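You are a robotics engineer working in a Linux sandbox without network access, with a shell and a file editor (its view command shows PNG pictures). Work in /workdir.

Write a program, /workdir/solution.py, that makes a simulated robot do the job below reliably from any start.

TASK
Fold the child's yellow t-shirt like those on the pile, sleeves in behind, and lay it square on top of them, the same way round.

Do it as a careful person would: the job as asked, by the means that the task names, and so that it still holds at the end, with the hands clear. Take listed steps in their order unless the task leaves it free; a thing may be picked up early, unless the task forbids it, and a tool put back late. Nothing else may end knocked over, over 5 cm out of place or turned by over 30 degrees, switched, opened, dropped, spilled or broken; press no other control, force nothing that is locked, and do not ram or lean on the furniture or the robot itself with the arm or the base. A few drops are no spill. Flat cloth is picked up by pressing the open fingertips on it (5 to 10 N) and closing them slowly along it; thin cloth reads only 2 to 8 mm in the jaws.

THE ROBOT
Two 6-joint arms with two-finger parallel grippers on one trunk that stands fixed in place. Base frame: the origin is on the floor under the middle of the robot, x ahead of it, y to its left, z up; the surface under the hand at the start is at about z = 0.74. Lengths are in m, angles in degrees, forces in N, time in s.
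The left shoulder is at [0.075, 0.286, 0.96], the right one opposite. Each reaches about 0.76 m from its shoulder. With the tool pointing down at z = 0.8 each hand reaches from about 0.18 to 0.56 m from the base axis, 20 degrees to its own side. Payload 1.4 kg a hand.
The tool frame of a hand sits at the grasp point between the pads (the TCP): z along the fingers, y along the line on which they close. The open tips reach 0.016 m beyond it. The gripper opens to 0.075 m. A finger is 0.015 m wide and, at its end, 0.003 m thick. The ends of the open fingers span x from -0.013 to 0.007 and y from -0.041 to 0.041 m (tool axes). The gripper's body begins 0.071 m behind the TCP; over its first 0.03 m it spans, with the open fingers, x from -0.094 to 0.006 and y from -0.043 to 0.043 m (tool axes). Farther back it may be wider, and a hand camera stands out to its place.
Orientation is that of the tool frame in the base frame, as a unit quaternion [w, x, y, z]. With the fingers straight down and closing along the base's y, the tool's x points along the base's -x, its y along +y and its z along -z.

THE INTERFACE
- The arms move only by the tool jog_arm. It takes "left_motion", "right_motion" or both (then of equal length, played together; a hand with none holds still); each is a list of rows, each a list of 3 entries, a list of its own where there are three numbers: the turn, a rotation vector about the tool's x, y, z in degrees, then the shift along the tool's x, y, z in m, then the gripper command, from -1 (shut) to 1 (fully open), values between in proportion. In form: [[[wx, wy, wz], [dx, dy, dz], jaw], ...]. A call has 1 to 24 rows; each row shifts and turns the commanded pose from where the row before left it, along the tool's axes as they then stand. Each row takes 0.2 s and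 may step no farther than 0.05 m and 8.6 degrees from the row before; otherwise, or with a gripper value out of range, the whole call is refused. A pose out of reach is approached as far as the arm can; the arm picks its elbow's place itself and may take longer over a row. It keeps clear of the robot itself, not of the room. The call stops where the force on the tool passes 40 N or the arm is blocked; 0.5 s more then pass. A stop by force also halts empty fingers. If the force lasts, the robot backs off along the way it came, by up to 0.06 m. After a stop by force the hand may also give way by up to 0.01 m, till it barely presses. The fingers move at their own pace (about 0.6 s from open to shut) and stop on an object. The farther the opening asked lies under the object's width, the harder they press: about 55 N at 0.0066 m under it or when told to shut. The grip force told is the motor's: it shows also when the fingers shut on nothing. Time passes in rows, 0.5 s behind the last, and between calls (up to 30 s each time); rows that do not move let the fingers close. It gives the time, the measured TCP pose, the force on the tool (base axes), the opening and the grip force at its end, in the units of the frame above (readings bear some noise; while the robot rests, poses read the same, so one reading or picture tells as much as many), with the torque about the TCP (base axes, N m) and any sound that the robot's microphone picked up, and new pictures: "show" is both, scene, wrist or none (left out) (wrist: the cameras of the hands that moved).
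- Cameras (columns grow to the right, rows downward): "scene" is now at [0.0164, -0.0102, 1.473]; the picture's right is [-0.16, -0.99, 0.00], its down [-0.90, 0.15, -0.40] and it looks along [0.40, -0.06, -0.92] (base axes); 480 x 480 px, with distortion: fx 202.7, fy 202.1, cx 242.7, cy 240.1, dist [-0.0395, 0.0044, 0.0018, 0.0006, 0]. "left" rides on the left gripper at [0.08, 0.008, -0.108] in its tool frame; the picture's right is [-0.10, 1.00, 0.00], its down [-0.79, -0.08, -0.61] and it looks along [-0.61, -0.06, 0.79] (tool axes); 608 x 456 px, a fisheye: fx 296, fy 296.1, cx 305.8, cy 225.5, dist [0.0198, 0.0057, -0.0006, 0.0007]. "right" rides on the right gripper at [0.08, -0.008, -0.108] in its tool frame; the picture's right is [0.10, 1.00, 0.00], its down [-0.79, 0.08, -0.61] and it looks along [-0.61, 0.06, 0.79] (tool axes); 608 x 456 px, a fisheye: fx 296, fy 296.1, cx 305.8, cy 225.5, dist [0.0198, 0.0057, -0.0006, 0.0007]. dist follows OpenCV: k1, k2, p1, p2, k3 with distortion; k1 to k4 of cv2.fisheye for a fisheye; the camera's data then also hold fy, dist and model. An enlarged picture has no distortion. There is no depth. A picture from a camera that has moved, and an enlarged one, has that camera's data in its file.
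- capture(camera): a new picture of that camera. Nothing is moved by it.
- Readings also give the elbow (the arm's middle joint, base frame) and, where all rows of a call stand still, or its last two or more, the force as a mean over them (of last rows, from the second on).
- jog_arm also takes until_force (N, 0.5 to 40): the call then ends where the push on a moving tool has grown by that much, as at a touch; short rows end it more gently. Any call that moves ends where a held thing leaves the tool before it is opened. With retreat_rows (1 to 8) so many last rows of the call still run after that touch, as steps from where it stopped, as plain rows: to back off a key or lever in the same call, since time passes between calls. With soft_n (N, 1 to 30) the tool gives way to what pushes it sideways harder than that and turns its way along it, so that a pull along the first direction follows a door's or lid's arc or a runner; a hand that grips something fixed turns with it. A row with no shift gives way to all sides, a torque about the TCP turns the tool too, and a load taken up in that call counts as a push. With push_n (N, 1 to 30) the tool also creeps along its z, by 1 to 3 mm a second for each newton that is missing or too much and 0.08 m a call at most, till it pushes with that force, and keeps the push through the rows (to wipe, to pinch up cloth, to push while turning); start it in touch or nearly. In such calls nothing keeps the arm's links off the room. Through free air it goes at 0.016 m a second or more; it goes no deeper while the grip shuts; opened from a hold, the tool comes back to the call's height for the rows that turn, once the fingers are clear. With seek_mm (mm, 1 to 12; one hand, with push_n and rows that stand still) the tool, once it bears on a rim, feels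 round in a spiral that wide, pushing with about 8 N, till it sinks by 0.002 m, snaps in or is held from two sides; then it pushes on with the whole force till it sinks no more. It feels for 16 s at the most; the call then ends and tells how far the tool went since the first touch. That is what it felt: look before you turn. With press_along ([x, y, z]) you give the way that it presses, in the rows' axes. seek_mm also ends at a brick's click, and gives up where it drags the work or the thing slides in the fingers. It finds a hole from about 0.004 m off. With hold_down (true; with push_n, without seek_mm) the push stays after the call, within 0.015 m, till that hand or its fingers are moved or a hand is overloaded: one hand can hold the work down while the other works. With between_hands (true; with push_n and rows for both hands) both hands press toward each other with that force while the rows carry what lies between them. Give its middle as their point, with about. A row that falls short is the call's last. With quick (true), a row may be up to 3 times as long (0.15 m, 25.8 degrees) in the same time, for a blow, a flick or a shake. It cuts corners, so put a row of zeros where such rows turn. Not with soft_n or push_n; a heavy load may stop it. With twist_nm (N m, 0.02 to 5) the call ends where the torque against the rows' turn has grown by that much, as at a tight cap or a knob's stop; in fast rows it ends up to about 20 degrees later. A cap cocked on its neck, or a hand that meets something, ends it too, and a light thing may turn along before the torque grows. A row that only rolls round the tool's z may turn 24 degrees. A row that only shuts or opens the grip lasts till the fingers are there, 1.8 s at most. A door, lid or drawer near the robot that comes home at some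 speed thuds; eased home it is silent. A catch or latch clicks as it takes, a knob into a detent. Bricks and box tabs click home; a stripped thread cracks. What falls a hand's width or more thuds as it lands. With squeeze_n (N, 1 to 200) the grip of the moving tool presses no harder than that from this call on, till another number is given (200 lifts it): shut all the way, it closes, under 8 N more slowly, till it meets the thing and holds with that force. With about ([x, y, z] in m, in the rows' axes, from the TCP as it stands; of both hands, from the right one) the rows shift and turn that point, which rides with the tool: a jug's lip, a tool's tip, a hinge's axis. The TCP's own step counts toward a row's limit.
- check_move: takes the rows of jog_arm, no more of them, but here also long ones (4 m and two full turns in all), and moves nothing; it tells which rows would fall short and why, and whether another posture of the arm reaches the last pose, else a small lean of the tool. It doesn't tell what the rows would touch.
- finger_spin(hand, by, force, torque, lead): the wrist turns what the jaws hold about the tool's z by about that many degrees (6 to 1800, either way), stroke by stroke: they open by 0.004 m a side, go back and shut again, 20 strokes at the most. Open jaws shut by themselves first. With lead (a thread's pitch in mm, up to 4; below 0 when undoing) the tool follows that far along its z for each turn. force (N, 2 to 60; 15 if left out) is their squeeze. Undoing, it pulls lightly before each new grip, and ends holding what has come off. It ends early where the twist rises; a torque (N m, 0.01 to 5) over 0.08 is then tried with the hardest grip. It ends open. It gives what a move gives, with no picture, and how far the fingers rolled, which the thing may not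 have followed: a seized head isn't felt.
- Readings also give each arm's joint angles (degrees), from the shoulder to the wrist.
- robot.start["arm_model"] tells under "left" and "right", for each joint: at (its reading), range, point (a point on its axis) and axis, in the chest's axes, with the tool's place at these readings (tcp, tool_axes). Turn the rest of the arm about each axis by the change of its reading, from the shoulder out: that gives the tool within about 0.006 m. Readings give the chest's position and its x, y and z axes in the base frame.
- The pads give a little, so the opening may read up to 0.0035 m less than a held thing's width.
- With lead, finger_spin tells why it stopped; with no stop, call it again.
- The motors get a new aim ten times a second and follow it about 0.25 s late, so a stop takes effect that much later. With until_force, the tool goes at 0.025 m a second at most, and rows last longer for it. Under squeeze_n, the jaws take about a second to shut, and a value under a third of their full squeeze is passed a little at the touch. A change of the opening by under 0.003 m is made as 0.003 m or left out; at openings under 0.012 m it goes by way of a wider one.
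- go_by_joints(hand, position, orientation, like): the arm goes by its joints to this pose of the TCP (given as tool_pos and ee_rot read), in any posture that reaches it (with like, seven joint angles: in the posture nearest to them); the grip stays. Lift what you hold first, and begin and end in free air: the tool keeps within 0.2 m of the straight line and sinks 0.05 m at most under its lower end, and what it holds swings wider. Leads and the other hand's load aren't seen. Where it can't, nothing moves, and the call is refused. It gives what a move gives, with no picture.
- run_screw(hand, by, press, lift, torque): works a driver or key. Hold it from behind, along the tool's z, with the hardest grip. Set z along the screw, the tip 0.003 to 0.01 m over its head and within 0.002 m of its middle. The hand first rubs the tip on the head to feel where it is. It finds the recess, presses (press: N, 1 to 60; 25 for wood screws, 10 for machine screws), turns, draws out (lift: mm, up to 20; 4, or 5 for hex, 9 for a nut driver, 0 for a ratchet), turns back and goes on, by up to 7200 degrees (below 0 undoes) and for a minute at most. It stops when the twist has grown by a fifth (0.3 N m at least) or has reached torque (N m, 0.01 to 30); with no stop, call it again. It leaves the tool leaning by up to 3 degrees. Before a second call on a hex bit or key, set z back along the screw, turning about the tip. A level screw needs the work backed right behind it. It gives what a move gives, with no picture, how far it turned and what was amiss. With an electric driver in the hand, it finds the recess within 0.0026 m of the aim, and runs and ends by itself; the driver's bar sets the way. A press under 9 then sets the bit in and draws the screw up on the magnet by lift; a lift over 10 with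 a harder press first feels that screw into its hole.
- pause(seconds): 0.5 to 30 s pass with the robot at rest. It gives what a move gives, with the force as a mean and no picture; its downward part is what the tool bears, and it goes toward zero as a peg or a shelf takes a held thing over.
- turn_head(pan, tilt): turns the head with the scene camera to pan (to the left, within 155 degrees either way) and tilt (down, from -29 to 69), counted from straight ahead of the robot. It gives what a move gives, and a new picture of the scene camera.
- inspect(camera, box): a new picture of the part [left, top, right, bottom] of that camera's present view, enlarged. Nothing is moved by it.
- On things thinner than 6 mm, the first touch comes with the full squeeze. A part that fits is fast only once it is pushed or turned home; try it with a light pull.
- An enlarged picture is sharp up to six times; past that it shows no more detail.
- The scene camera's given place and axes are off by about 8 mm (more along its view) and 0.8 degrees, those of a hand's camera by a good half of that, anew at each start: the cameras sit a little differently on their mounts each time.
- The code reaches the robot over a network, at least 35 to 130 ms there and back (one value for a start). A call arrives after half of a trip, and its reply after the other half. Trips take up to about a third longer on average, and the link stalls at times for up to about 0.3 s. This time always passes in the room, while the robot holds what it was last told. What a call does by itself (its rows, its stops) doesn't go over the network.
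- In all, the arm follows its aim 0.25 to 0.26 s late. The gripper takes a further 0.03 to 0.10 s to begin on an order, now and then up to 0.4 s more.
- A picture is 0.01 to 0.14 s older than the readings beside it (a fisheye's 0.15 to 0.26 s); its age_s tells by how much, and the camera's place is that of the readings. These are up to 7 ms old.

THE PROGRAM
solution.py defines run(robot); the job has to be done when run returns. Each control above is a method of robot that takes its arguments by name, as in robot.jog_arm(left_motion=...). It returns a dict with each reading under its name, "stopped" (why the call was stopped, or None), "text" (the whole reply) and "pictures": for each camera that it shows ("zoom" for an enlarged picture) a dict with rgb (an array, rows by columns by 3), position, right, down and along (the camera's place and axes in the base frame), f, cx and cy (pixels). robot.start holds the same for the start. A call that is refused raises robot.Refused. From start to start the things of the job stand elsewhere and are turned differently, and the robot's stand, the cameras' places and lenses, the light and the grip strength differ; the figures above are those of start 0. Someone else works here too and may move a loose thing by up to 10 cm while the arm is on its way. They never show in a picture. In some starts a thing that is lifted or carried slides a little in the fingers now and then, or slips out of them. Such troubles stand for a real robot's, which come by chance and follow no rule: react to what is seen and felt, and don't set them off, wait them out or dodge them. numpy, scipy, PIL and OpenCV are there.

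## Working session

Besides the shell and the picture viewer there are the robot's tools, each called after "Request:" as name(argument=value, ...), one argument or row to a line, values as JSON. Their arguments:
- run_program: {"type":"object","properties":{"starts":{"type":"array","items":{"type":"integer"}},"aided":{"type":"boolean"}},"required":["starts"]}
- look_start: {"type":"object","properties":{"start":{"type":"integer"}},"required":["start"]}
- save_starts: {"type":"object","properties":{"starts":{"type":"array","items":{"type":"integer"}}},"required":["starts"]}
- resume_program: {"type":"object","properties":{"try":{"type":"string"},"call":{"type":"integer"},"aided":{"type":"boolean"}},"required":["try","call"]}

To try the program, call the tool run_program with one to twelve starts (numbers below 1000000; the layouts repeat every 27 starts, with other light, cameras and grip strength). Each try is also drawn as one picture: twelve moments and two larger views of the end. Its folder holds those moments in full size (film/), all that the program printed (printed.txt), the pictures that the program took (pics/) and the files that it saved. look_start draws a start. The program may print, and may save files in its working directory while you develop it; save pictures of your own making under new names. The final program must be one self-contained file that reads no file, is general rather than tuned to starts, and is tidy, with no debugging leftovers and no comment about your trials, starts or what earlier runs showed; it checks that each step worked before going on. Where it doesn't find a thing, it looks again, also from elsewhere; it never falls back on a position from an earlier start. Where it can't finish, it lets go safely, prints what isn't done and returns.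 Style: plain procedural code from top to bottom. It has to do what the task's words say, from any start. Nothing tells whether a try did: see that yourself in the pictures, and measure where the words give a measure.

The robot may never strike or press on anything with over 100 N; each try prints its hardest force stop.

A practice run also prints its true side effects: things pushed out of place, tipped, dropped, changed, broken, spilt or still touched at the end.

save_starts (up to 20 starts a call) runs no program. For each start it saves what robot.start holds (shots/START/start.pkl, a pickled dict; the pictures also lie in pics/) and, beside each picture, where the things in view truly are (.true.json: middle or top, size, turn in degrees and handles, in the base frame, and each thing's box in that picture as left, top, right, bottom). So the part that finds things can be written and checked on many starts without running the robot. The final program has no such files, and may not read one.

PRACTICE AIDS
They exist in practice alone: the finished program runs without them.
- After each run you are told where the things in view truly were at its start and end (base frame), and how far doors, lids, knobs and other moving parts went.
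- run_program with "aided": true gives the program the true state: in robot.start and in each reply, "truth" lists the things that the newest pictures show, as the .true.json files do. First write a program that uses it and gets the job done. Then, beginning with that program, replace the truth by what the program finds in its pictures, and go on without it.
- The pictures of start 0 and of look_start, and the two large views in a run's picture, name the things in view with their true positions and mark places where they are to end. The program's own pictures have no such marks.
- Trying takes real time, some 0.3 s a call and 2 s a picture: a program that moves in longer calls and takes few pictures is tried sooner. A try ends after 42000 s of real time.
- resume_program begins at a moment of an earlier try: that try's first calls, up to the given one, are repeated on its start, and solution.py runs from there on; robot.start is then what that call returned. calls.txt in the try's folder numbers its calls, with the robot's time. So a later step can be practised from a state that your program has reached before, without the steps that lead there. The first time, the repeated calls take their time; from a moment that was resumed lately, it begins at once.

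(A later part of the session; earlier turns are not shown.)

View /tmp/a.png

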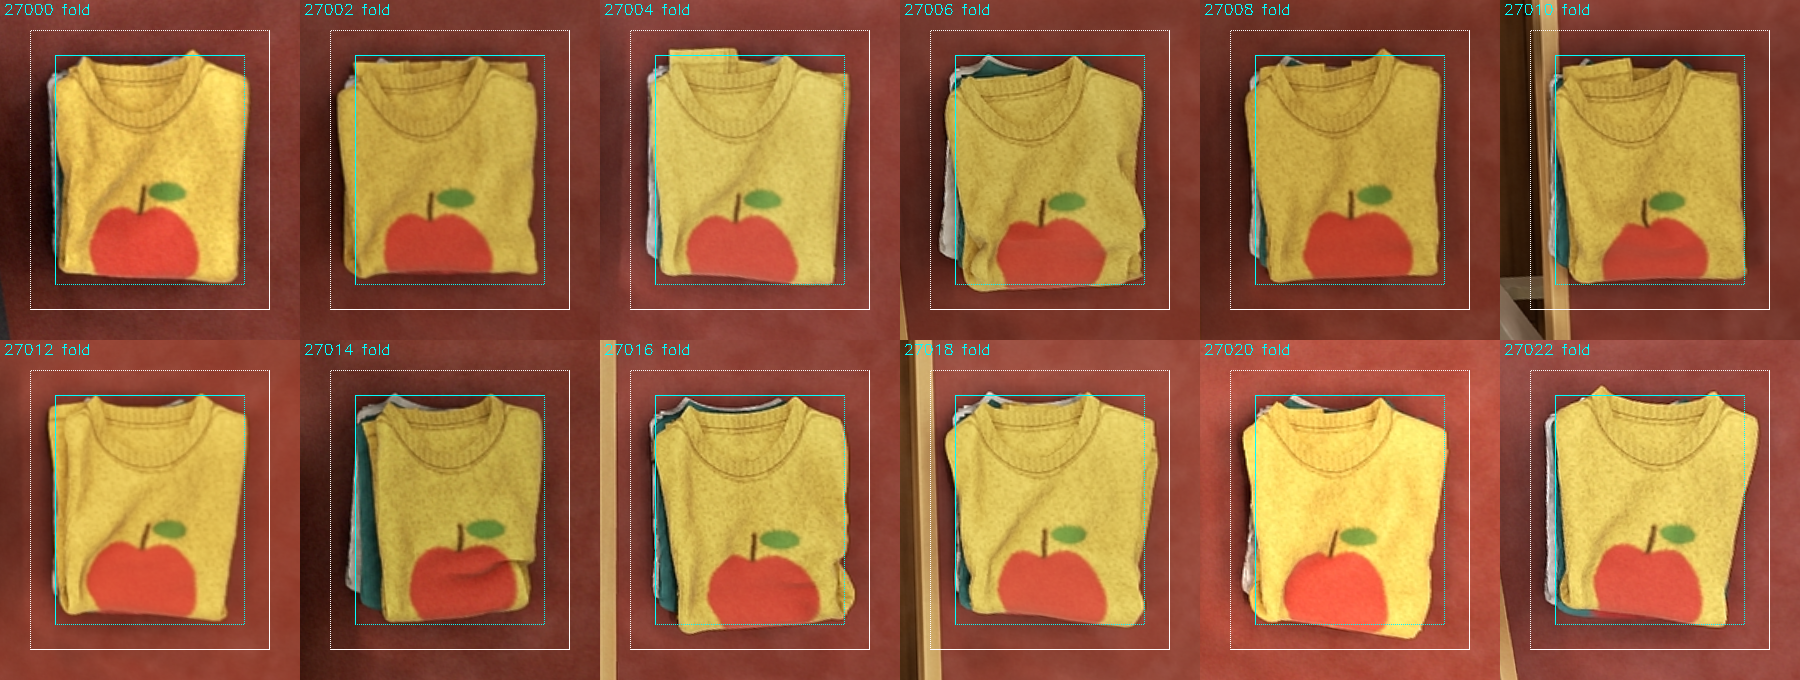

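View /tmp/end.png

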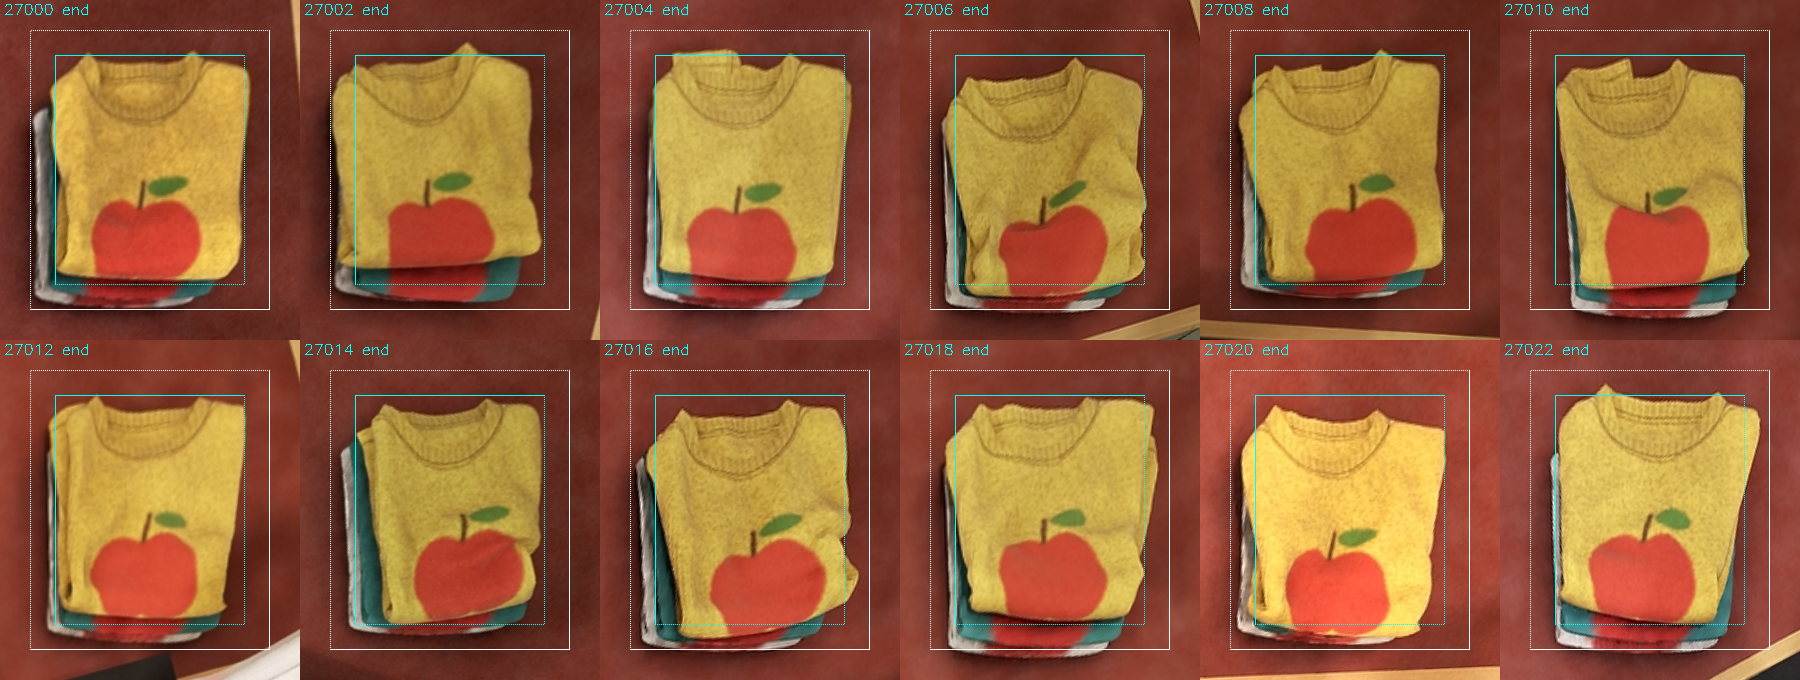

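```bash
cd /workdir && md5sum solution.py dev/main.py dev/main_051.py && wc -l solution.py && ls runs | tail -15 && cat dev/fin.py
```

```text
a1737a5cf2aa72c87164b0c77e3bd649  solution.py
a1737a5cf2aa72c87164b0c77e3bd649  dev/main.py
a1737a5cf2aa72c87164b0c77e3bd649  dev/main_051.py
1112 solution.py
050_start694
050_start695
050_start697
051_start27000
051_start27002
051_start27004
051_start27006
051_start27008
051_start27010
051_start27012
051_start27014
051_start27016
051_start27018
051_start27020
051_start27022
import sys; sys.path.insert(0,'/workdir/dev')
from ov import *
A=[];B=[]
for n in map(int,sys.argv[1:]):
  for d in runs(n):
    C=[int(l.split()[0]) for l in open(d+'/calls.txt') if 'inspect' in l]; Z=sorted(glob.glob(d+'/pics/*zoom.png')); s=d.split('start')[1]
    k=[i for i in range(len(C)-3) if C[i+3]-C[i]==3]
    if not k: print(s,'no packet picture'); continue
    k=k[-1]; pile=next(p for p in (M.find_pile(loadpic(Z[i])) for i in range(k-4,0,-1)) if p and p['length']>0.2)
    im,U,V=view(loadpic(Z[k]),pile['place'],0.795); print(s,'fold',stats(im,U,V)); box(im); cv2.putText(im,s+' fold',(3,14),0,0.5,(0,255,255),1); A.append(im)
    p0=M.find_loaded_pile(loadpic(Z[k]))['place']; off=np.r_[np.array(M.axes(pile['place'][2]))@(p0-pile['place'])[:2],p0[2]-pile['place'][2]]
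    c=loadpic(Z[-1]); p=M.find_loaded_pile(c)['place'].copy(); p[2]-=off[2]; p[:2]-=off[:2]@np.array(M.axes(p[2]))
    im,U,V=view(c,p,0.795); print(s,'end ',stats(im,U,V)); box(im); cv2.putText(im,s+' end',(3,14),0,0.5,(0,255,255),1); B.append(im)
tile(B); import shutil; shutil.copy('/tmp/a.png','/tmp/end.png'); tile(A)
```

```bash
cd /workdir && sed -n 1,420p solution.py
```

```text
"""Fold the yellow t-shirt like those on the pile and lay it on top of them.

1. The shirt is lifted along one side-fold line and laid down crosswise with a
   reversal, which puts both sleeves behind and leaves a strip, face up.
2. The pile stands beyond the left arm's reach, so it is slid in line with the
   strip, its collar end just below the strip's hem.
3. The strip is taken at its middle and drawn low over its own hem onto the
   pile, which halves it with the collar on top.
4. The pile is slid back to where it stood.

Things are found with the scene camera. The hands lie off their readings, so
each hand's own camera is matched against that view before the hand goes down.

Headings are in degrees from the base's x; a garment's heading runs from its hem
to its collar. A place on the table is an array (x, y, heading).
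"""
import cv2
import numpy as np
from scipy.ndimage import gaussian_filter, map_coordinates
from scipy.optimize import least_squares
from scipy.spatial.transform import Rotation

HANDS = ("left", "right")
SIDE = {"left": 1, "right": -1}
UP = np.array([0.0, 0.0, 1.0])
TIP = np.array([-0.003, 0.0, 0.016])     # middle of the fingertips, tool frame
EYE = np.array([0.08, 0.0, -0.108])      # the hand's camera, tool frame
NAIL = np.array([0.005, 0.0021, 0.015])  # a fingertip's end as that camera sees it, beyond half the opening
BODY = np.array([[x, y, -0.071] for x in (-0.094, 0.006) for y in (-0.043, 0.043)])
TABLE = 0.742     # height of cloth lying flat
PILE_TOP = 0.782
STAND = 0.2       # a low hand keeps ahead of this x, clear of the robot's stand
GYRATION = 0.089  # radius at which the table's friction holds the pile

# Openings of the jaws.
FULL = 0.075
PINCH = 0.05          # from which cloth is pinched up
BOTH_LAYERS = 0.0027  # the least with front and back between them
EMPTY = 0.0008

# The folds.
FOLD_LINE = 0.082  # distance of the side folds from the shirt's middle
LANE = 85.0        # heading of the strip
TILT = 25          # lean of the fingers that hold its middle; the hands lean opposite ways
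STAGGER = 0.012    # they pinch this far behind their tips

# Half of the shirt's pattern: distance from the hem, distance from the middle.
PATTERN = np.array([[0, .1665], [.257, .1665], [.249, .203], [.343, .259], [.408, .150],
                    [.438, .068], [.452, .054], [.440, .035], [.436, 0]])

# Grid on which pictures are laid out as seen from above.
CELL = 0.002
BLUR = 0.002  # by which yellow spreads over red in the scene camera
CORNER = np.array([0.05, -0.86])
GRID = np.stack(np.mgrid[:480, :860], -1) * CELL + CORNER

# Places of the pile (x, y, heading) over which its pushes are planned.
PLACES = np.stack(np.mgrid[0.27:0.63:0.006, -0.70:0.0:0.015, -55:135:5], -1)
PLACE_STEP = PLACES[1, 1, 1] - PLACES[0, 0, 0]
SPOTS = GRID[:350:5, :500:5]  # where the fingers may touch it
HOPELESS = 30.0  # a cost, counted in pushes

# Leans of a hand that pushes the pile, as (with spread fingers, with shut ones, extra cost). With the
# yellow shirt on the pile only the tips may touch it, at its lowest shirt.
BARE_LEANS = [(4, 4, 0), (-15, -15, 0.15), (14, 18, 0.5)]
LOADED_LEANS = [(10, 16, 0), (4, 10, 0.7)]

now = {}  # the latest readings, the opening last asked of each hand, and what is learnt on the way


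class Unfinished(Exception):
    """A step of the job could not be done."""


# ---------------------------------------------------------------- geometry

def axes(heading):
    """Unit vectors along a heading and to the left of it."""
    c, s = np.cos(np.radians(heading)), np.sin(np.radians(heading))
    return np.array([c, s]), np.array([-s, c])


def bearing(vector):
    return np.degrees(np.arctan2(vector[1], vector[0]))


def wrap(angle, period=360):
    return (angle + period / 2) % period - period / 2


def at(xy, z):
    return np.array([xy[0], xy[1], z])


def tipped(tilt, toward):
    """Rotation that leans downward fingers by tilt toward a heading."""
    return Rotation.from_rotvec(-np.radians(tilt) * at(axes(toward)[1], 0)).as_matrix()


def swung(yaw):
    return Rotation.from_euler("z", yaw, degrees=True).as_matrix()


def aim(yaw, tilt=0, toward=None):
    """Fingers down, closing across yaw, then leaned (toward yaw unless told)."""
    return tipped(tilt, yaw if toward is None else toward) @ swung(yaw) @ np.diag([-1.0, 1.0, -1.0])


def shoulder(hand):
    return np.array([0.06, 0.3 * SIDE[hand], 0.96])


def in_reach(hand, position, turn, most_roll=114):
    """Whether the arm gets to each position with room left in every joint, clear of table and stand."""
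    eye, fingers = position + turn @ EYE, turn[:, 2]
    clear = eye[..., 2] > np.where(eye[..., 0] < STAND, 0.876, TABLE + 0.032)
    clear &= position[..., 2] + (BODY @ turn[2]).min() > TABLE + 0.016
    upper, fore, cuff = 0.264, 0.252, 0.074
    x, y, z = np.moveaxis(position + turn @ [-0.044, 0, -0.166] - shoulder(hand), -1, 0)
    r = np.hypot(x, y)
    out, across = np.stack([x / r, y / r, 0 * r], -1), np.stack([-y / r, x / r, 0 * r], -1)
    pitch = np.arctan2(out @ fingers, -fingers[2])
    r, z = r - 0.02 - cuff * np.sin(pitch), z + cuff * np.cos(pitch)
    span = np.clip(np.hypot(r, z), 0.15, 0.503)
    lift = np.arctan2(r, z) - np.arccos((upper**2 + span**2 - fore**2) / (2 * upper * span))
    elbow = np.pi + 0.24 - np.arccos((upper**2 + fore**2 - span**2) / (2 * upper * fore))
    unrolled = -np.cos(pitch)[..., None] * out - np.sin(pitch)[..., None] * UP
    roll = np.arctan2(unrolled @ turn[:, 1], unrolled @ turn[:, 0])
    joints = np.stack([lift, elbow, np.pi - pitch - lift - elbow, np.arcsin(across @ fingers), roll], -1)
    return clear & (span == np.hypot(r, z)) & np.all(np.abs(np.degrees(joints)) < [112, 171, 84, 84, most_roll], -1)


def reaching(hand, position, turn, opening, toward=None, within=30, most=75):
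    """The pose, its fingers leaned as little as the arm needs to get there, and as nearly toward
    a heading as a lean within a limit allows. Where no lean helps, the arm will go as far as it can."""
    outward = bearing(position - shoulder(hand))
    aside = 0 if toward is None else wrap(toward - outward)
    for share, limit in ((1, within), (0.7, within), (0.4, within), (0, most))[3 * (toward is None):]:
        for tilt in sorted(range(-20, limit), key=abs):
            leaned = tipped(tilt, outward + share * aside) @ turn
            if in_reach(hand, position, leaned):
                return position, leaned, opening
    return position, turn, opening


def pinching(hand, xy, yaw, tilt):
    """How the hand reaches a spot with both fingertips level, as (xy, yaw, tilt), its fingers as
    nearly as asked; None if it can't. Leaned farther, the camera would touch the table."""
    options = [(swing, lean) for swing in range(-30, 71, 5) for lean in range(-15, 44, 2)]
    for swing, lean in sorted(options, key=lambda option: 0.7 * abs(option[0]) + abs(option[1] - tilt)):
        turn = aim(yaw + swing, lean)
        if in_reach(hand, at(xy, TABLE) - turn @ TIP, turn):
            return xy, yaw + swing, lean
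    return None


def within_reach(wanted, shifts, retreat):
    """Grips for the hands, {hand: (xy, yaw, tilt)}, all moved by the retreat as often as needed."""
    for steps in range(7):
        grips = {hand: pinching(hand, xy - shifts[hand] + steps * retreat, yaw, tilt)
                 for hand, (xy, yaw, tilt) in wanted.items()}
        if all(grips.values()):
            return grips
    raise Unfinished("the cloth lies out of reach")


def tips_at(hand, point, turn, opening, **limits):
    """Like reaching, with the middle of the fingertips at the point."""
    turn = reaching(hand, point - turn @ TIP, turn, opening, **limits)[1]
    return point - turn @ TIP, turn, opening


# ---------------------------------------------------------------- moving

def pose(hand):
    w, x, y, z = now[hand + "_ee_rot"]
    return np.array(now[hand + "_tool_pos"]), Rotation.from_quat([x, y, z, w]).as_matrix()


def jog(robot, rows, **options):
    """Play rows for one or both hands. False if they were stopped or fell short."""
    count = len(next(iter(rows.values())))
    for first in range(0, count, 24):
        part = {hand + "_motion": rows[hand][first:first + 24] for hand in rows}
        now.update(robot.jog_arm(**part, **options))
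        for hand in rows:
            now[hand + "_asked"] = (part[hand + "_motion"][-1][2] + 1) * FULL / 2
        if now["stopped"] or "out of reach" in now["text"]:
            return False
    return True


def row(opening, turn=(0, 0, 0), shift=(0, 0, 0)):
    return [[float(a) for a in turn], [float(a) for a in shift], float(2 * opening / FULL - 1)]


def fingertips(hand):
    position, turn = pose(hand)
    return position + turn @ TIP


def rows_through(keys, step):
    """Rows that go straight from key to key, each {hand: (position, turn, opening)}."""
    last = {hand: pose(hand) for hand in keys[0]}
    rows = {hand: [] for hand in keys[0]}
    for key in keys:
        turns = {hand: Rotation.from_matrix(last[hand][1].T @ key[hand][1]) for hand in rows}
        count = 1 + int(max(max(np.linalg.norm(key[hand][0] - last[hand][0]) / step,
                                np.degrees(turns[hand].magnitude()) / 8) for hand in rows))
        for hand in rows:
            position, turn = last[hand]
            bit = turns[hand].as_rotvec() / count
            for _ in range(count):
                rows[hand].append(row(key[hand][2], np.degrees(bit), turn.T @ (key[hand][0] - position) / count))
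                turn = turn @ Rotation.from_rotvec(bit).as_matrix()
            last[hand] = key[hand][:2]
    return rows


def try_move(robot, *keys, step=0.045, **options):
    """Go through the keys, and on to the next one where a row falls short. True if it arrived."""
    for _ in range(4):
        ran = jog(robot, rows_through(keys, step), **options)
        if now["stopped"]:
            return False
        gaps = [max(np.linalg.norm(pose(hand)[0] - key[hand][0]) for hand in key) for key in keys]
        if gaps[-1] < (0.04 if ran else 0.02):
            return True
        keys = keys[-1:] if ran else keys[min(int(np.argmin(gaps)) + 1, len(keys) - 1):]
    return False


def move(robot, *keys, **options):
    if not try_move(robot, *keys, **options):
        raise Unfinished(f"a move ended short ({now['stopped'] or 'no way there'})")


def set_jaws(robot, hands, opening):
    jog(robot, {hand: [row(opening)] * 2 for hand in hands})


def reach_over(robot, above):
    """From where the hands are parked, by way of a high pose with the wrists unrolled."""
    halfway = {}
    for hand, (position, _, opening) in above.items():
        outward = (position - shoulder(hand))[:2]
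        xy = position[:2] - 0.4 * outward + [0.1, 0]
        halfway[hand] = reaching(hand, at(xy, 0.95), aim(bearing(outward)), opening)
    move(robot, halfway, above, step=0.049)
    now.update(robot.pause(seconds=0.5))


def stand_aside(robot):
    """Raise both hands and park them out of the scene camera's view of the table."""
    raised, parked = {}, {}
    for hand in HANDS:
        side, opening = SIDE[hand], now[hand + "_asked"]
        parked[hand] = np.array([0.15, 0.60 * side, 1.0]), aim(70 * side), opening
        position = pose(hand)[0]
        if np.linalg.norm(position - parked[hand][0]) > 0.15:
            xy = np.clip(position[:2] + [0, 0.1 * side], [0.3, -0.58], [0.45, 0.58])
            raised[hand] = reaching(hand, at(xy, 0.95), aim(bearing(xy - shoulder(hand)[:2])), opening)
        else:
            raised[hand] = parked[hand]
    if not try_move(robot, raised, parked, step=0.049):
        for hand, (position, turn, _) in parked.items():
            orientation = np.roll(Rotation.from_matrix(turn).as_quat(), 1)
            now.update(robot.go_by_joints(hand=hand, position=position.tolist(), orientation=orientation.tolist()))


# ---------------------------------------------------------------- seeing

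def lens(camera):
    matrix = [[camera["f"], 0, camera["cx"]], [0, camera.get("fy", camera["f"]), camera["cy"]], [0, 0, 1]]
    basis = np.array([camera["right"], camera["down"], camera["along"]])
    return np.array(matrix, float), np.array(camera.get("dist", np.zeros(5)), float), basis


def pixels_of(camera, points):
    """Where points lie in a scene picture, its slight distortion aside."""
    matrix, _, basis = lens(camera)
    seen = (points - camera["position"]) @ basis.T @ matrix.T
    return seen[..., :2] / np.maximum(seen[..., 2:], 1e-6)


def rays_of(camera, pixels):
    matrix, dist, basis = lens(camera)
    undistort = cv2.fisheye.undistortPoints if camera.get("model") == "fisheye" else cv2.undistortPoints
    flat = undistort(pixels.astype(float).reshape(-1, 1, 2), matrix, dist).reshape(-1, 2)
    rays = np.c_[flat, np.ones(len(flat))] @ basis
    return rays / np.linalg.norm(rays, axis=1, keepdims=True)


def meet(origin, rays, z):
    """Where rays meet the level z."""
    return origin[:2] + rays[:, :2] * ((z - origin[2]) / np.minimum(rays[:, 2:], -1e-3))


def colours(camera):
    """Masks of the picture, by hues taken against that of the red table top."""
    level = np.log(cv2.GaussianBlur(camera["rgb"], (0, 0), 0.8) + 4.0)
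    green, blue = level[..., 1] - level[..., 0], level[..., 2] - level[..., 1]
    lit = level.max(-1) > np.log(35)
    table = lit & (green > -1.0) & (green < -0.48) & (blue > -0.36)
    if table.sum() > 2000:
        green, blue = green - np.median(green[table]), blue - np.median(blue[table])
    else:
        green, blue = green + 0.66, blue + 0.2
    yellow = lit & (green > 0.27) & (green < 0.75)
    yellow &= cv2.dilate((yellow & (blue < 0.6 * green - 0.62)).astype(np.uint8), np.ones((3, 3))) > 0  # not wood
    teal = lit & (green > 0.9) & (blue > -0.05)
    either = cv2.morphologyEx((yellow | teal).astype(np.uint8), cv2.MORPH_CLOSE, np.ones((7, 7))) > 0
    return {"yellow": yellow, "teal": teal, "either": either, "red": lit & (green < 0.2) & (blue > -0.25)}


def from_above(camera, mask, z):
    """The mask laid on the grid, as if all it shows were at the level z."""
    pixels = pixels_of(camera, np.dstack([GRID, np.full(GRID.shape[:2], z)])).astype(np.float32)
    return cv2.remap(mask.astype(np.float32), pixels, None, cv2.INTER_LINEAR) > 0.5


def largest(mask, hull=False):
    """The largest patch of a mask, without thin strays and with its holes filled."""
    solid = cv2.morphologyEx(mask.astype(np.uint8), cv2.MORPH_OPEN, np.ones((3, 3)))
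    outlines = cv2.findContours(solid, cv2.RETR_EXTERNAL, cv2.CHAIN_APPROX_NONE)[0]
    patch = np.zeros_like(solid)
    if outlines:
        outline = max(outlines, key=cv2.contourArea)
        cv2.drawContours(patch, [cv2.convexHull(outline) if hull else outline], 0, 1, -1)
    return patch > 0


def distances(mask):
    """Distance of each grid cell from the mask's edge, below zero inside."""
    inside, outside = (cv2.distanceTransform(m.astype(np.uint8), cv2.DIST_L2, 0) for m in (mask, ~mask))
    return np.where(mask, 0.5 - inside, outside - 0.5) * CELL


def distance_at(field, xy):
    return map_coordinates(field, np.moveaxis((xy - CORNER) / CELL, -1, 0), order=1, mode="nearest")


def edge_rays(camera, colour):
    """Rays through the edges of a colour. On the shirt, which fingers may hide, only those next to red."""
    masks = colours(camera)
    cloth = cv2.morphologyEx(masks[colour].astype(np.uint8), cv2.MORPH_OPEN, np.ones((5, 5)))
    _, labels, patches, _ = cv2.connectedComponentsWithStats(cloth)
    areas = np.r_[0, patches[1:, cv2.CC_STAT_AREA]]
    cloth = (areas > 0.2 * areas.max())[labels].astype(np.uint8)
    rim = cloth > cv2.erode(cloth, np.ones((3, 3)))
    if colour == "yellow":
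        rim &= cv2.dilate(masks["red"].astype(np.uint8), np.ones((15, 15))) > 0
    pixels = np.argwhere(rim)[:, ::-1]
    if len(pixels) < 100:
        return np.zeros((0, 3))
    rays = rays_of(camera, pixels[::1 + len(pixels) // 700])
    return rays[rays[:, 2] < -0.25]


def pattern_mask(hem, heading):
    outline = hem + np.vstack([PATTERN, PATTERN[-2::-1] * [1, -1]]) @ np.array(axes(heading))
    cells = np.round((outline - CORNER)[:, ::-1] / CELL * 16).astype(np.int32)
    return cv2.fillPoly(np.zeros(GRID.shape[:2], np.uint8), [cells], 1, shift=4) > 0


def find_shirt(camera):
    """The open shirt, by fitting its pattern to the outline in the picture."""
    masks = colours(camera)
    patch = largest(from_above(camera, masks["yellow"], TABLE))
    if patch.sum() * CELL**2 < 0.1:
        return None
    points = meet(np.array(camera["position"]), edge_rays(camera, "yellow"), TABLE)
    points = points[np.abs(distance_at(distances(patch), points)) < 0.008]
    anchor = np.array([0.3, 0.0])
    field = distances(pattern_mask(anchor, 0))

    def misfit(place):
        return distance_at(field, anchor + (points - place[:2]) @ np.array(axes(place[2])).T)

    fits = [least_squares(misfit, [*(GRID[patch].mean(0) - PATTERN[:, 0].max() / 2 * axes(heading)[0]), heading],
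                          loss="soft_l1", f_scale=0.003, x_scale=[0.01, 0.01, 2]) for heading in range(-60, 61, 30)]
    best = min(fits, key=lambda fit: fit.cost)
    if np.percentile(np.abs(best.fun), 80) > 0.012:
        return None
    hem, heading = best.x[:2], best.x[2]
    motif = patch & from_above(camera, masks["red"], TABLE)
    return {"hem": hem, "heading": heading,
            "colour": "yellow", "edges": distances(pattern_mask(hem, heading) & ~motif), "levels": [TABLE]}


def find_strip(camera):
    """The shirt with its sides folded in: its middle line, ends and width."""
    masks, top = colours(camera), TABLE + 0.006
    cloth = largest(from_above(camera, masks["yellow"], top)).astype(np.uint8)
    patch = largest(cv2.morphologyEx(cloth, cv2.MORPH_CLOSE, np.ones((1, 41))))  # the motif may reach an edge
    points = GRID[patch]
    if len(points) * CELL**2 < 0.05:
        return None
    middle = points.mean(0)
    heading = LANE + wrap(bearing(np.linalg.svd(points - middle, full_matrices=False)[2][0]) - LANE, 180)
    along, across = np.array(axes(heading)) @ (points - middle).T
    stations = np.linspace(along.min() + 0.03, along.max() - 0.06, 9)
    sides = np.array([np.percentile(across[np.abs(along - s) < 0.01], [1, 99]) for s in stations])
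    slope, offset = np.polyfit(stations, sides.mean(1), 1)
    middle, heading = middle + offset * axes(heading)[1], heading + np.degrees(slope)
    along = (points - middle) @ axes(heading)[0]
    hem, length = middle + np.percentile(along, 1) * axes(heading)[0], np.ptp(np.percentile(along, [1, 99.9]))
    if length > 0.5:
        return None
    motif = largest(patch & from_above(camera, masks["red"], top))
    return {"hem": hem, "heading": heading, "length": length, "widths": np.ptp(sides, axis=1), "points": points,
            "colour": "yellow", "edges": distances(patch) + BLUR / 2, "levels": [TABLE, top],
            "motif": distances(motif) - BLUR}


def footprint(camera, colour, top):
    """Place and size of a folded shirt. The red motif lies at its folded end."""
    masks = colours(camera)
    labels, table = cv2.connectedComponents(masks[colour].astype(np.uint8))[1], largest(masks["red"], hull=True)
    mask = labels == 1 + np.bincount(labels[table], minlength=2)[1:].argmax()
```

```bash
cd /workdir && sed -n 420,800p solution.py
```

```text
    mask = labels == 1 + np.bincount(labels[table], minlength=2)[1:].argmax()

    def cloth_at(z):  # without the table's wooden rim, which is narrow
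        seen = from_above(camera, mask, z)
        broad = cv2.morphologyEx(seen.astype(np.uint8), cv2.MORPH_OPEN, np.ones((21, 21))) > 0
        return seen & (broad | from_above(camera, table, z))

    cloth = cloth_at(top)
    patch = largest(cloth, hull=True) & largest(cloth_at(top - 0.014), hull=True)
    points = GRID[patch]
    if len(points) * CELL**2 < 0.03:
        return None
    dx, dy = np.gradient(cv2.GaussianBlur(patch.astype(float), (0, 0), 3))
    square = np.angle(np.sum((dx + 1j * dy)**4), deg=True) / 4
    to_collar = bearing(GRID[patch & cloth].mean(0) - points.mean(0))
    heading = wrap(to_collar + wrap(square - to_collar, 90))
    frame = np.array(axes(heading))
    low, high = np.percentile(points @ frame.T, [0.5, 99.5], axis=0)
    length, width = high - low + 0.021  # the rounded edges lie outside the flat top
    if length > 0.3 or width > 0.27:
        return None
    return {"place": np.r_[(low + high) / 2 @ frame, heading], "length": length, "width": width,
            "colour": colour, "edges": distances(cloth_at(top - 0.008)), "levels": [top - 0.008]}


def find_pile(camera):
    return footprint(camera, "teal", PILE_TOP)


def find_loaded_pile(camera):
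    return footprint(camera, "either", PILE_TOP + 0.008)


def find_packet(camera):
    """The points that the yellow shirt covers on top of the pile."""
    points = GRID[largest(from_above(camera, colours(camera)["yellow"], PILE_TOP + 0.013), hull=True)]
    return {"points": points} if len(points) * CELL**2 > 0.025 else None


def find_table(camera):
    """Distances from the edge of the table top."""
    return distances(from_above(camera, largest(colours(camera)["red"], hull=True), TABLE))


def look(robot, middle=(0.45, -0.1), radius=0.72):
    """An enlarged scene picture of a stretch of the table."""
    corners = [at(np.add(middle, (dx, dy)), TABLE) for dx in (-0.3, 0.3) for dy in (-radius, radius)]
    pixels = pixels_of(now["scene"], np.array(corners))
    half = min(np.ptp(pixels, axis=0).max() / 2, 239)
    centre = np.clip((pixels.min(0) + pixels.max(0)) / 2, half, 479 - half)
    box = [int(a) for a in (*(centre - half), *(centre + half))]
    return robot.inspect(camera="scene", box=box)["pictures"]["zoom"]


def turn_head(robot, pan, tilt):
    now.update(robot.turn_head(pan=pan, tilt=tilt))
    now["scene"] = now["pictures"]["scene"]


def search(robot, finder, name, *near):
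    """Look where the thing should be, then over the whole table from three sides."""
    found = finder(look(robot, *near))
    if found is None:
        for pan, tilt in ((-25, 52), (25, 52), (0, 60)):
            turn_head(robot, pan, tilt)
            found = finder(look(robot)) or found
    if found is None:
        raise Unfinished(f"the {name} can't be made out")
    return found


def gauge_camera(hand, camera):
    """Note how far the hand's camera sits from its given place (tool frame), judged
    by where it sees the open fingertips: grey against the colours of table and cloth."""
    position, turn = pose(hand)
    ends = position + (NAIL + [0, now[hand + "_grip_width"] / 2, 0]) * [[1, -1, 1], [1, 1, 1]] @ turn.T
    rgb = cv2.GaussianBlur(camera["rgb"].astype(np.float32), (0, 0), 0.7)
    vivid, pixels = rgb.max(-1) - 0.6 * rgb.min(-1), []
    for u, v in pixels_of(camera, ends).astype(int) - 26:
        window = vivid[v:v + 70, u:u + 52]
        finger, behind = np.percentile(window[45:], 15), np.percentile(window[:12], 10)
        labels = cv2.connectedComponents((window < 0.55 * finger + 0.45 * behind).astype(np.uint8))[1]
        rows, columns = np.nonzero(labels == 1 + np.bincount(labels[-1], minlength=2)[1:].argmax())
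        if behind > finger + 12 and len(rows) > 200 and rows.min() > 1:
            pixels.append([u + columns[rows < rows.min() + 4].mean(), v + rows.min()])
    if len(pixels) == 2 and now[hand + "_grip_width"] > 0.04:
        rays = rays_of(camera, np.array(pixels))
        across = np.eye(3) - rays[:, :, None] * rays[:, None]
        off = np.linalg.solve(across.sum(0), np.einsum("nij,nj->i", across, ends)) - camera["position"]
        if np.linalg.norm(off) < 0.02:
            now[hand + "_mounts"].append(turn.T @ off)


def hand_error(robot, hand, garment):
    """How far the hand truly lies from its reading (shift, turn), judged by the garment's
    edges in its own camera. None if they aren't where the scene camera saw them."""
    camera = robot.capture(camera=hand)["pictures"][hand]
    gauge_camera(hand, camera)
    tool, rays = pose(hand)[0], edge_rays(camera, garment["colour"])
    origin = camera["position"] + pose(hand)[1] @ np.median(now[hand + "_mounts"] or [np.zeros(3)], 0)

    def misfit(error, rays):
        turn = Rotation.from_rotvec(error[3:6])
        eye, turned = tool + error[:3] + turn.apply(origin - tool), turn.apply(rays)
        gaps = np.min([distance_at(garment["edges"], meet(eye, turned, z)) for z in garment["levels"]], 0)
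        if "motif" in garment:  # it lies on top of the folds, at a height that is found with the rest
            level, head = garment["levels"][-1], np.array(now["scene"]["position"])
            xy = meet(eye, turned, level + 0.004 + error[6])
            inner = distance_at(garment["motif"], xy + (xy - head[:2]) * (0.004 + error[6]) / (head[2] - level))
            gaps = np.where(np.abs(inner) < np.abs(gaps), inner, gaps)
        return gaps * np.abs(rays[:, 2])**1.5 * 1000

    def fit(error):
        usual = np.array([0.012, 0.012, 0.006, 0.05, 0.05, 0.05, 0.006])
        for gate, scale in ((30, 4), (10, 1.5), (4, 1)):
            near = rays[np.abs(misfit(error, rays)) < gate]
            if len(near) < 80:
                return 0, error
            error = least_squares(lambda e: np.r_[misfit(e, near), np.tile(e / usual, len(near) // 12)], error,
                                  loss="soft_l1", f_scale=scale, x_scale=usual).x
        plausible = np.all(np.abs(error) < 5.5 * usual)
        return plausible * np.mean(np.abs(misfit(error, rays)) < 2.5), error

    if len(rays) < 80:
        return None
    matched, error = max((fit(np.r_[0, y, np.zeros(5)]) for y in (0, -0.035, 0.035)), key=lambda result: result[0])
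    return (error[:2], Rotation.from_rotvec(error[3:6]).as_matrix()) if matched > 0.5 else None


def error_over_pile(robot, hand, pile):
    """Like hand_error, and kept for later."""
    error = hand_error(robot, hand, pile)
    if error:
        now[hand + "_errors"].append(error)
    return error


def usual_error(hand):
    """The mean of the hand's errors over the pile."""
    shifts, turns = zip(*now[hand + "_errors"] or [(np.zeros(2), np.eye(3))])
    return np.mean(shifts, 0), Rotation.from_matrix(np.array(turns)).mean().as_matrix()


# ---------------------------------------------------------------- cloth

def pinch(robot, grips, rolls, inward):
    """Press the open fingertips on the cloth and close them, till both its layers are held. rolls are the
    sideways leans that bring each hand's fingertips truly level. At an edge, each new try goes farther inward.
    Gives where the fingertips came down."""
    opening, spots = PINCH, {}
    for attempt in range(4):
        high, low = {}, {}
        for hand, (xy, yaw, tilt) in grips.items():
            level = tipped(np.clip(rolls[hand], -7, 7), yaw + 90) @ aim(yaw, tilt)
            xy = xy - attempt * inward * axes(yaw)[1]
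            high[hand], low[hand] = ((at(xy, TABLE + above) - level @ TIP, level, opening) for above in (0.035, 0.012))
        move(robot, high)
        move(robot, high, low, step=0.03)
        before = {hand: pose(hand) for hand in grips}
        spots.update({hand: fingertips(hand)[:2] for hand in grips})
        down = -np.mean([turn[2] for _, turn in before.values()], axis=0)
        rows = [row(w) for w in [opening] * 5 + list(np.linspace(opening, 0, 4))]
        if not jog(robot, dict.fromkeys(grips, rows), push_n=8 + min(attempt, 2), press_along=down.tolist()):
            set_jaws(robot, grips, 0)
        least = BOTH_LAYERS if attempt < 3 else EMPTY
        grips = {hand: grips[hand] for hand in grips if not least <= now[hand + "_grip_width"] < 0.015}
        if not grips:
            return spots
        set_jaws(robot, grips, opening)
        if not inward:
            opening = min(opening + 0.008, FULL)
            for hand in grips:  # a hand is drawn toward the finger that bears harder: raise that one
                rolls[hand] += np.clip((pose(hand)[0] - before[hand][0]) @ before[hand][1][:, 1] * 400, -4, 4)
    raise Unfinished("the fingers get no hold of the cloth")


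def take(robot, garment, wanted, retreat, likely=None, inward=0.0, back=0.0):
    """Take hold as wanted, {hand: (xy, yaw, tilt)}, or moved by the retreat where that is out of reach.
    Each hand first looks at the garment from above its spot, or by back behind it, to learn its shift
    from its reading; the likely shift stands in where the look tells nothing. Gives
    {hand: (true xy, yaw, shift, tilt)}, or None if the garment isn't where it was seen and no shift is likely."""
    grips = within_reach(wanted, dict.fromkeys(wanted, 0), retreat)
    reach_over(robot, {hand: tips_at(hand, at(xy - back * axes(yaw)[0], TABLE + 0.08), aim(yaw, tilt), PINCH)
                       for hand, (xy, yaw, tilt) in grips.items()})
    shifts, skews = {}, {}
    for hand in wanted:
        shifts[hand], skews[hand] = hand_error(robot, hand, garment) or (likely, np.eye(3))
        if shifts[hand] is None:
            return None
    grips = within_reach(wanted, shifts, retreat)
    rolls = {hand: -np.degrees(np.arcsin(skews[hand][2, :2] @ axes(yaw)[1])) for hand, (_, yaw, _) in grips.items()}
    spots = pinch(robot, grips, rolls, inward)
    return {hand: (spots[hand] + shifts[hand], yaw, shifts[hand], tilt) for hand, (_, yaw, tilt) in grips.items()}


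def carry_cloth(robot, *keys, step):
    """Move the cloth with both hands. Gives how much nearer together they should keep, if it pulls hard."""
    move(robot, *keys, step=step)
    if min(now[hand + "_grip_width"] for hand in HANDS) < EMPTY:
        raise Unfinished("the shirt slipped out of the fingers")
    between = pose("left")[0] - pose("right")[0]
    span, asked = np.linalg.norm(between), np.linalg.norm(keys[-1]["left"][0] - keys[-1]["right"][0])
    pull = np.subtract(now["right_force"], now["left_force"]) @ between / span / 2
    return max(asked - span, 0) + 0.004 * (pull - 1.5) if pull > 2 else 0


def wipe_right(robot, shirt, length):
    """Slide the open shirt to the right, the fingertips pressed on its right side."""
    along, across = axes(shirt["heading"])
    wanted = {"right": (shirt["hem"] + 0.17 * along - 0.125 * across, shirt["heading"], 0)}
    xy, yaw, tilt = within_reach(wanted, {"right": 0}, -0.01 * along)["right"]
    turn, opening = aim(yaw, tilt), 0.02
    high, low = ({"right": (at(xy, TABLE + above) - turn @ TIP, turn, opening)} for above in (0.08, 0.012))
    reach_over(robot, high)
    move(robot, low, step=0.03)
    turn, stroke = pose("right")[1], at(length * axes(shirt["heading"] - 85)[0], 0)
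    rows = [row(opening)] * 5 + [row(opening, shift=turn.T @ stroke / 8)] * 8
    jog(robot, {"right": rows}, push_n=6, press_along=(-turn[2]).tolist())
    move(robot, {"right": (pose("right")[0] + 0.06 * UP, turn, opening)})
    stand_aside(robot)


def too_far_left(xy, heading):
    """By how much, with some to spare, for the right hand to pinch there square to a heading."""
    turns = [aim(heading, tilt) for tilt in range(-15, 44, 2)]
    for beyond in np.arange(0, 0.08, 0.01):
        if any(in_reach("right", at(xy + [0, 0.045 - beyond], TABLE) - turn @ TIP, turn) for turn in turns):
            break
    return beyond


def take_hem(robot):
    """Take the open shirt with the right hand where its left fold line meets the hem. Gives the shirt and the hold."""
    wipes = 0
    for _ in range(6):
        shirt = search(robot, find_shirt, "open yellow shirt")
        along, across = axes(shirt["heading"])
        spot = shirt["hem"] + 0.03 * along + (FOLD_LINE - 0.004) * across
        beyond = too_far_left(spot, shirt["heading"])
        if beyond > 0.025 + 0.02 * wipes:  # pinched askew, the hem wouldn't fold straight
            wipe_right(robot, shirt, beyond + 0.005)
            wipes += 1
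            continue
        held = take(robot, shirt, {"right": (spot, shirt["heading"], 0)}, 0.005 * along)
        if held:
            return shirt, held
        stand_aside(robot)
    raise Unfinished("the shirt isn't where it was seen")


def take_fold_line(robot):
    """Take the open shirt at both ends of its left fold line. Gives the shirt and the holds."""
    shirt, held = take_hem(robot)
    heading, (along, across) = shirt["heading"], axes(shirt["heading"])
    hem_spot, yaw, shift, tilt = held["right"]
    spot, turn = shirt["hem"] + 0.39 * along + (FOLD_LINE + 0.004) * across, aim(heading, 41)
    # A shirt that lies too far for the left hand is drawn nearer, in line with its middle so that it doesn't turn.
    draws = np.outer(np.arange(0, 0.075, 0.01), axes(heading + 156)[0])
    draw = next((d for d in draws if in_reach("left", at(spot + d, TABLE) - turn @ TIP, turn)), draws[-1])
    shirt["edges"] = np.roll(shirt["edges"], np.round(draw / CELL).astype(int), (0, 1))
    position = pose("right")[0] + at(draw, 0.04)
    keys = [reaching("right", position - 0.015 * UP, pose("right")[1], 0)] if draw.any() else []
    # The right wrist leans out of the left arm's way.
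    keys.append(reaching("right", position + at(0.015 * (along - across), 0), aim(yaw, 30, 90), 0))
    move(robot, *[{"right": key} for key in keys], step=0.03)
    held = take(robot, shirt, {"left": (spot + draw, heading, 33)}, -0.01 * along, likely=shift)
    return shirt, held | {"right": (hem_spot + draw, yaw, shift, tilt)}


def fold_sleeves(robot):
    """Lift the shirt by its left fold line and lay it crosswise as a strip, sleeves behind."""
    shirt, held = take_fold_line(robot)
    swing = {hand: held[hand][1] - shirt["heading"] for hand in HANDS}
    astray = (held["left"][2] - held["right"][2])[1]  # how much farther apart the hands are crosswise than they read
    span = np.linalg.norm(held["left"][0] - held["right"][0]) - 0.002 - 0.35 * astray
    lane_left = axes(LANE)[1]
    leftward = np.clip(astray / 2, -0.005, 0.02)  # evens out the arms' reach
    end = np.array([max(0.40, shirt["hem"][0] + 0.075), 0.023 + leftward]) + FOLD_LINE * lane_left

    def hold(xy, heading, height, tilt=20, extra=0.0, opening=0.0):
        """The right hand at xy, the left one along the heading, and by extra higher and farther out."""
        along, across = axes(heading)
        return {"right": reaching("right", at(xy, TABLE + height), aim(heading + swing["right"]), opening),
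                "left": reaching("left", at(xy + span * along - extra * across, TABLE + height + extra),
                                 aim(heading + swing["left"], tilt), opening)}

    def over_lane(out, height, extra=0.0, opening=0.0):
        """Here the right hand leans across the fold line only; leaned along it, it would buckle the hem."""
        xy, turn = end - out * lane_left, aim(LANE + swing["right"], held["right"][3] - 3)
        right = tips_at("right", at(xy, TABLE + height - TIP[2]), turn, opening, toward=LANE - 90, within=43)
        return hold(xy, LANE, height, extra=extra, opening=opening) | {"right": right}

    first, top = -0.03, 0.36                   # how far out and how high the hanging shirt starts
    out, turning, extra = 0.187, 0.147, 0.008  # and where the hands turn back
    heading = shirt["heading"] + 17
    start = held["left"][0] - (span + 0.03) * axes(heading)[0]
    span -= carry_cloth(robot, hold(start, heading, 0.10, 33),
                        hold([0.25, start[1] / 2 - 0.04], 25, 0.2, 33), step=0.035)
    span -= carry_cloth(robot, hold([0.26, -0.08], 35, 0.31, 33), hold([0.27, -0.09], 50, 0.35, 30),
                        hold([0.29, -0.04], 70, top, 25), over_lane(first, top), step=0.035)
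    for _ in range(2):  # any pull is eased here, or it would bend the strokes that follow
        span -= carry_cloth(robot, over_lane(first, top), step=0.035)
    span = np.linalg.norm(pose("left")[0] - pose("right")[0]) - 0.002
    # Going out lays down the lower sleeve; coming back covers it and turns the other one under.
    keys = [over_lane(first + (out - first) * s, top + (turning - top) * s, extra * s) for s in (1 / 3, 2 / 3, 1)]
    span -= carry_cloth(robot, *keys, step=0.033)
    for shares in ((0.25, 0.5), (0.75, 1)):
        keys = [over_lane(out + (0.02 - out) * s, turning + (0.035 - turning) * s, extra * (1 - s)) for s in shares]
        if shares[-1] == 1:
            keys.append(over_lane(0, 0.028))
        span -= carry_cloth(robot, *keys, step=0.03)
    set_jaws(robot, HANDS, 0.03)
    move(robot, over_lane(-0.02, 0.045, opening=0.03), over_lane(-0.025, 0.12, opening=0.03))
    stand_aside(robot)


def look_at_strip(robot):
    return search(robot, find_strip, "shirt with its sleeves folded in", (0.4, 0.2), 0.36)


def shifts_over_pile(robot, pile):
    """How far each hand truly lies from its reading when it is over the pile's folded end."""
    heading, (along, across) = pile["place"][2], axes(pile["place"][2])
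    views = {"right": (-0.10 * along + 0.07 * across, aim(heading, TILT)),
             "left": (-0.04 * along - 0.06 * across, aim(heading - 205))}
    shifts = {}
    for hand, (xy, turn) in views.items():
        reach_over(robot, {hand: tips_at(hand, at(pile["place"][:2] + xy, PILE_TOP + 0.10), turn, PINCH)})
        shifts[hand] = (error_over_pile(robot, hand, pile) or usual_error(hand))[0]
        stand_aside(robot)
    return shifts


def take_middle(robot):
    """Take the strip by both edges halfway along it. Gives the strip and the holds."""
    likely = None
    for _ in range(3):
        strip = look_at_strip(robot)
        heading, (along, across) = strip["heading"], axes(strip["heading"])
        middle = strip["hem"] + (strip["length"] / 2 + 0.03) * along
        band = strip["points"][np.abs((strip["points"] - middle) @ along) < 0.012] - middle
        low, high = np.percentile(band @ across, [1, 99])
        wanted = {"left": (middle - STAGGER * along + (low + 0.008) * across, heading - 180, TILT),
                  "right": (middle + STAGGER * along + (high - 0.008) * across, heading, TILT)}
        held = take(robot, strip, wanted, -0.005 * along, likely=likely, inward=0.009, back=0.03)
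        if held:
            return strip, held
        likely = np.zeros(2)
        stand_aside(robot)
    raise Unfinished("the strip isn't where it was seen")


def trailing(robot, pile, level):
    """How far to the left of the pile's middle line the shoulders of the drawn shirt trail."""
    camera = look(robot, pile["place"][:2] + 0.1 * axes(pile["place"][2])[0], 0.3)
    points = GRID[largest(from_above(camera, colours(camera)["yellow"], level))] - pile["place"][:2]
    if len(points) * CELL**2 < 0.01:
        return 0
    along, across = np.array(axes(pile["place"][2])) @ points.T
    far, near = np.percentile(across[np.abs(along - np.percentile(along, 99.5) + 0.048) < 0.022], [1, 99])
    return near - max(near - far, 0.172) / 2  # the left arm may hide the far edge


def fold_onto_pile(robot, pile):
    """Draw the strip's middle over its hem onto the pile, low enough for the side folds to stay shut."""
    end_shift = shifts_over_pile(robot, pile)
    strip, held = take_middle(robot)
    tips = {hand: fingertips(hand)[:2] + held[hand][2] for hand in HANDS}
    half = abs((tips["right"] - tips["left"]) @ axes(strip["heading"])[1]) / 2 + 0.003
    leeway = lead = 0
    start = (held["left"][0] + held["right"][0]) / 2
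    end = pile["place"][:2] + [0.045 - pile["length"] / 2, 0.006] @ np.array(axes(pile["place"][2]))
    way = np.linalg.norm(end - start)

    def hold(gone, height, apart=0.0, opening=0.0):
        def blend(first, last):
            return first + (last - first) * gone / way

        # Drawn with the hands nearer together, the side folds don't flare out behind them.
        spread = half + apart - 0.028 * np.interp(gone, [0, 0.05, way - 0.105, way - 0.045], [0, 1, 1, 0])
        lean = {"right": np.clip(700 * (0.08 - spread), 8, 26) + leeway,  # keeps the wrists apart
```

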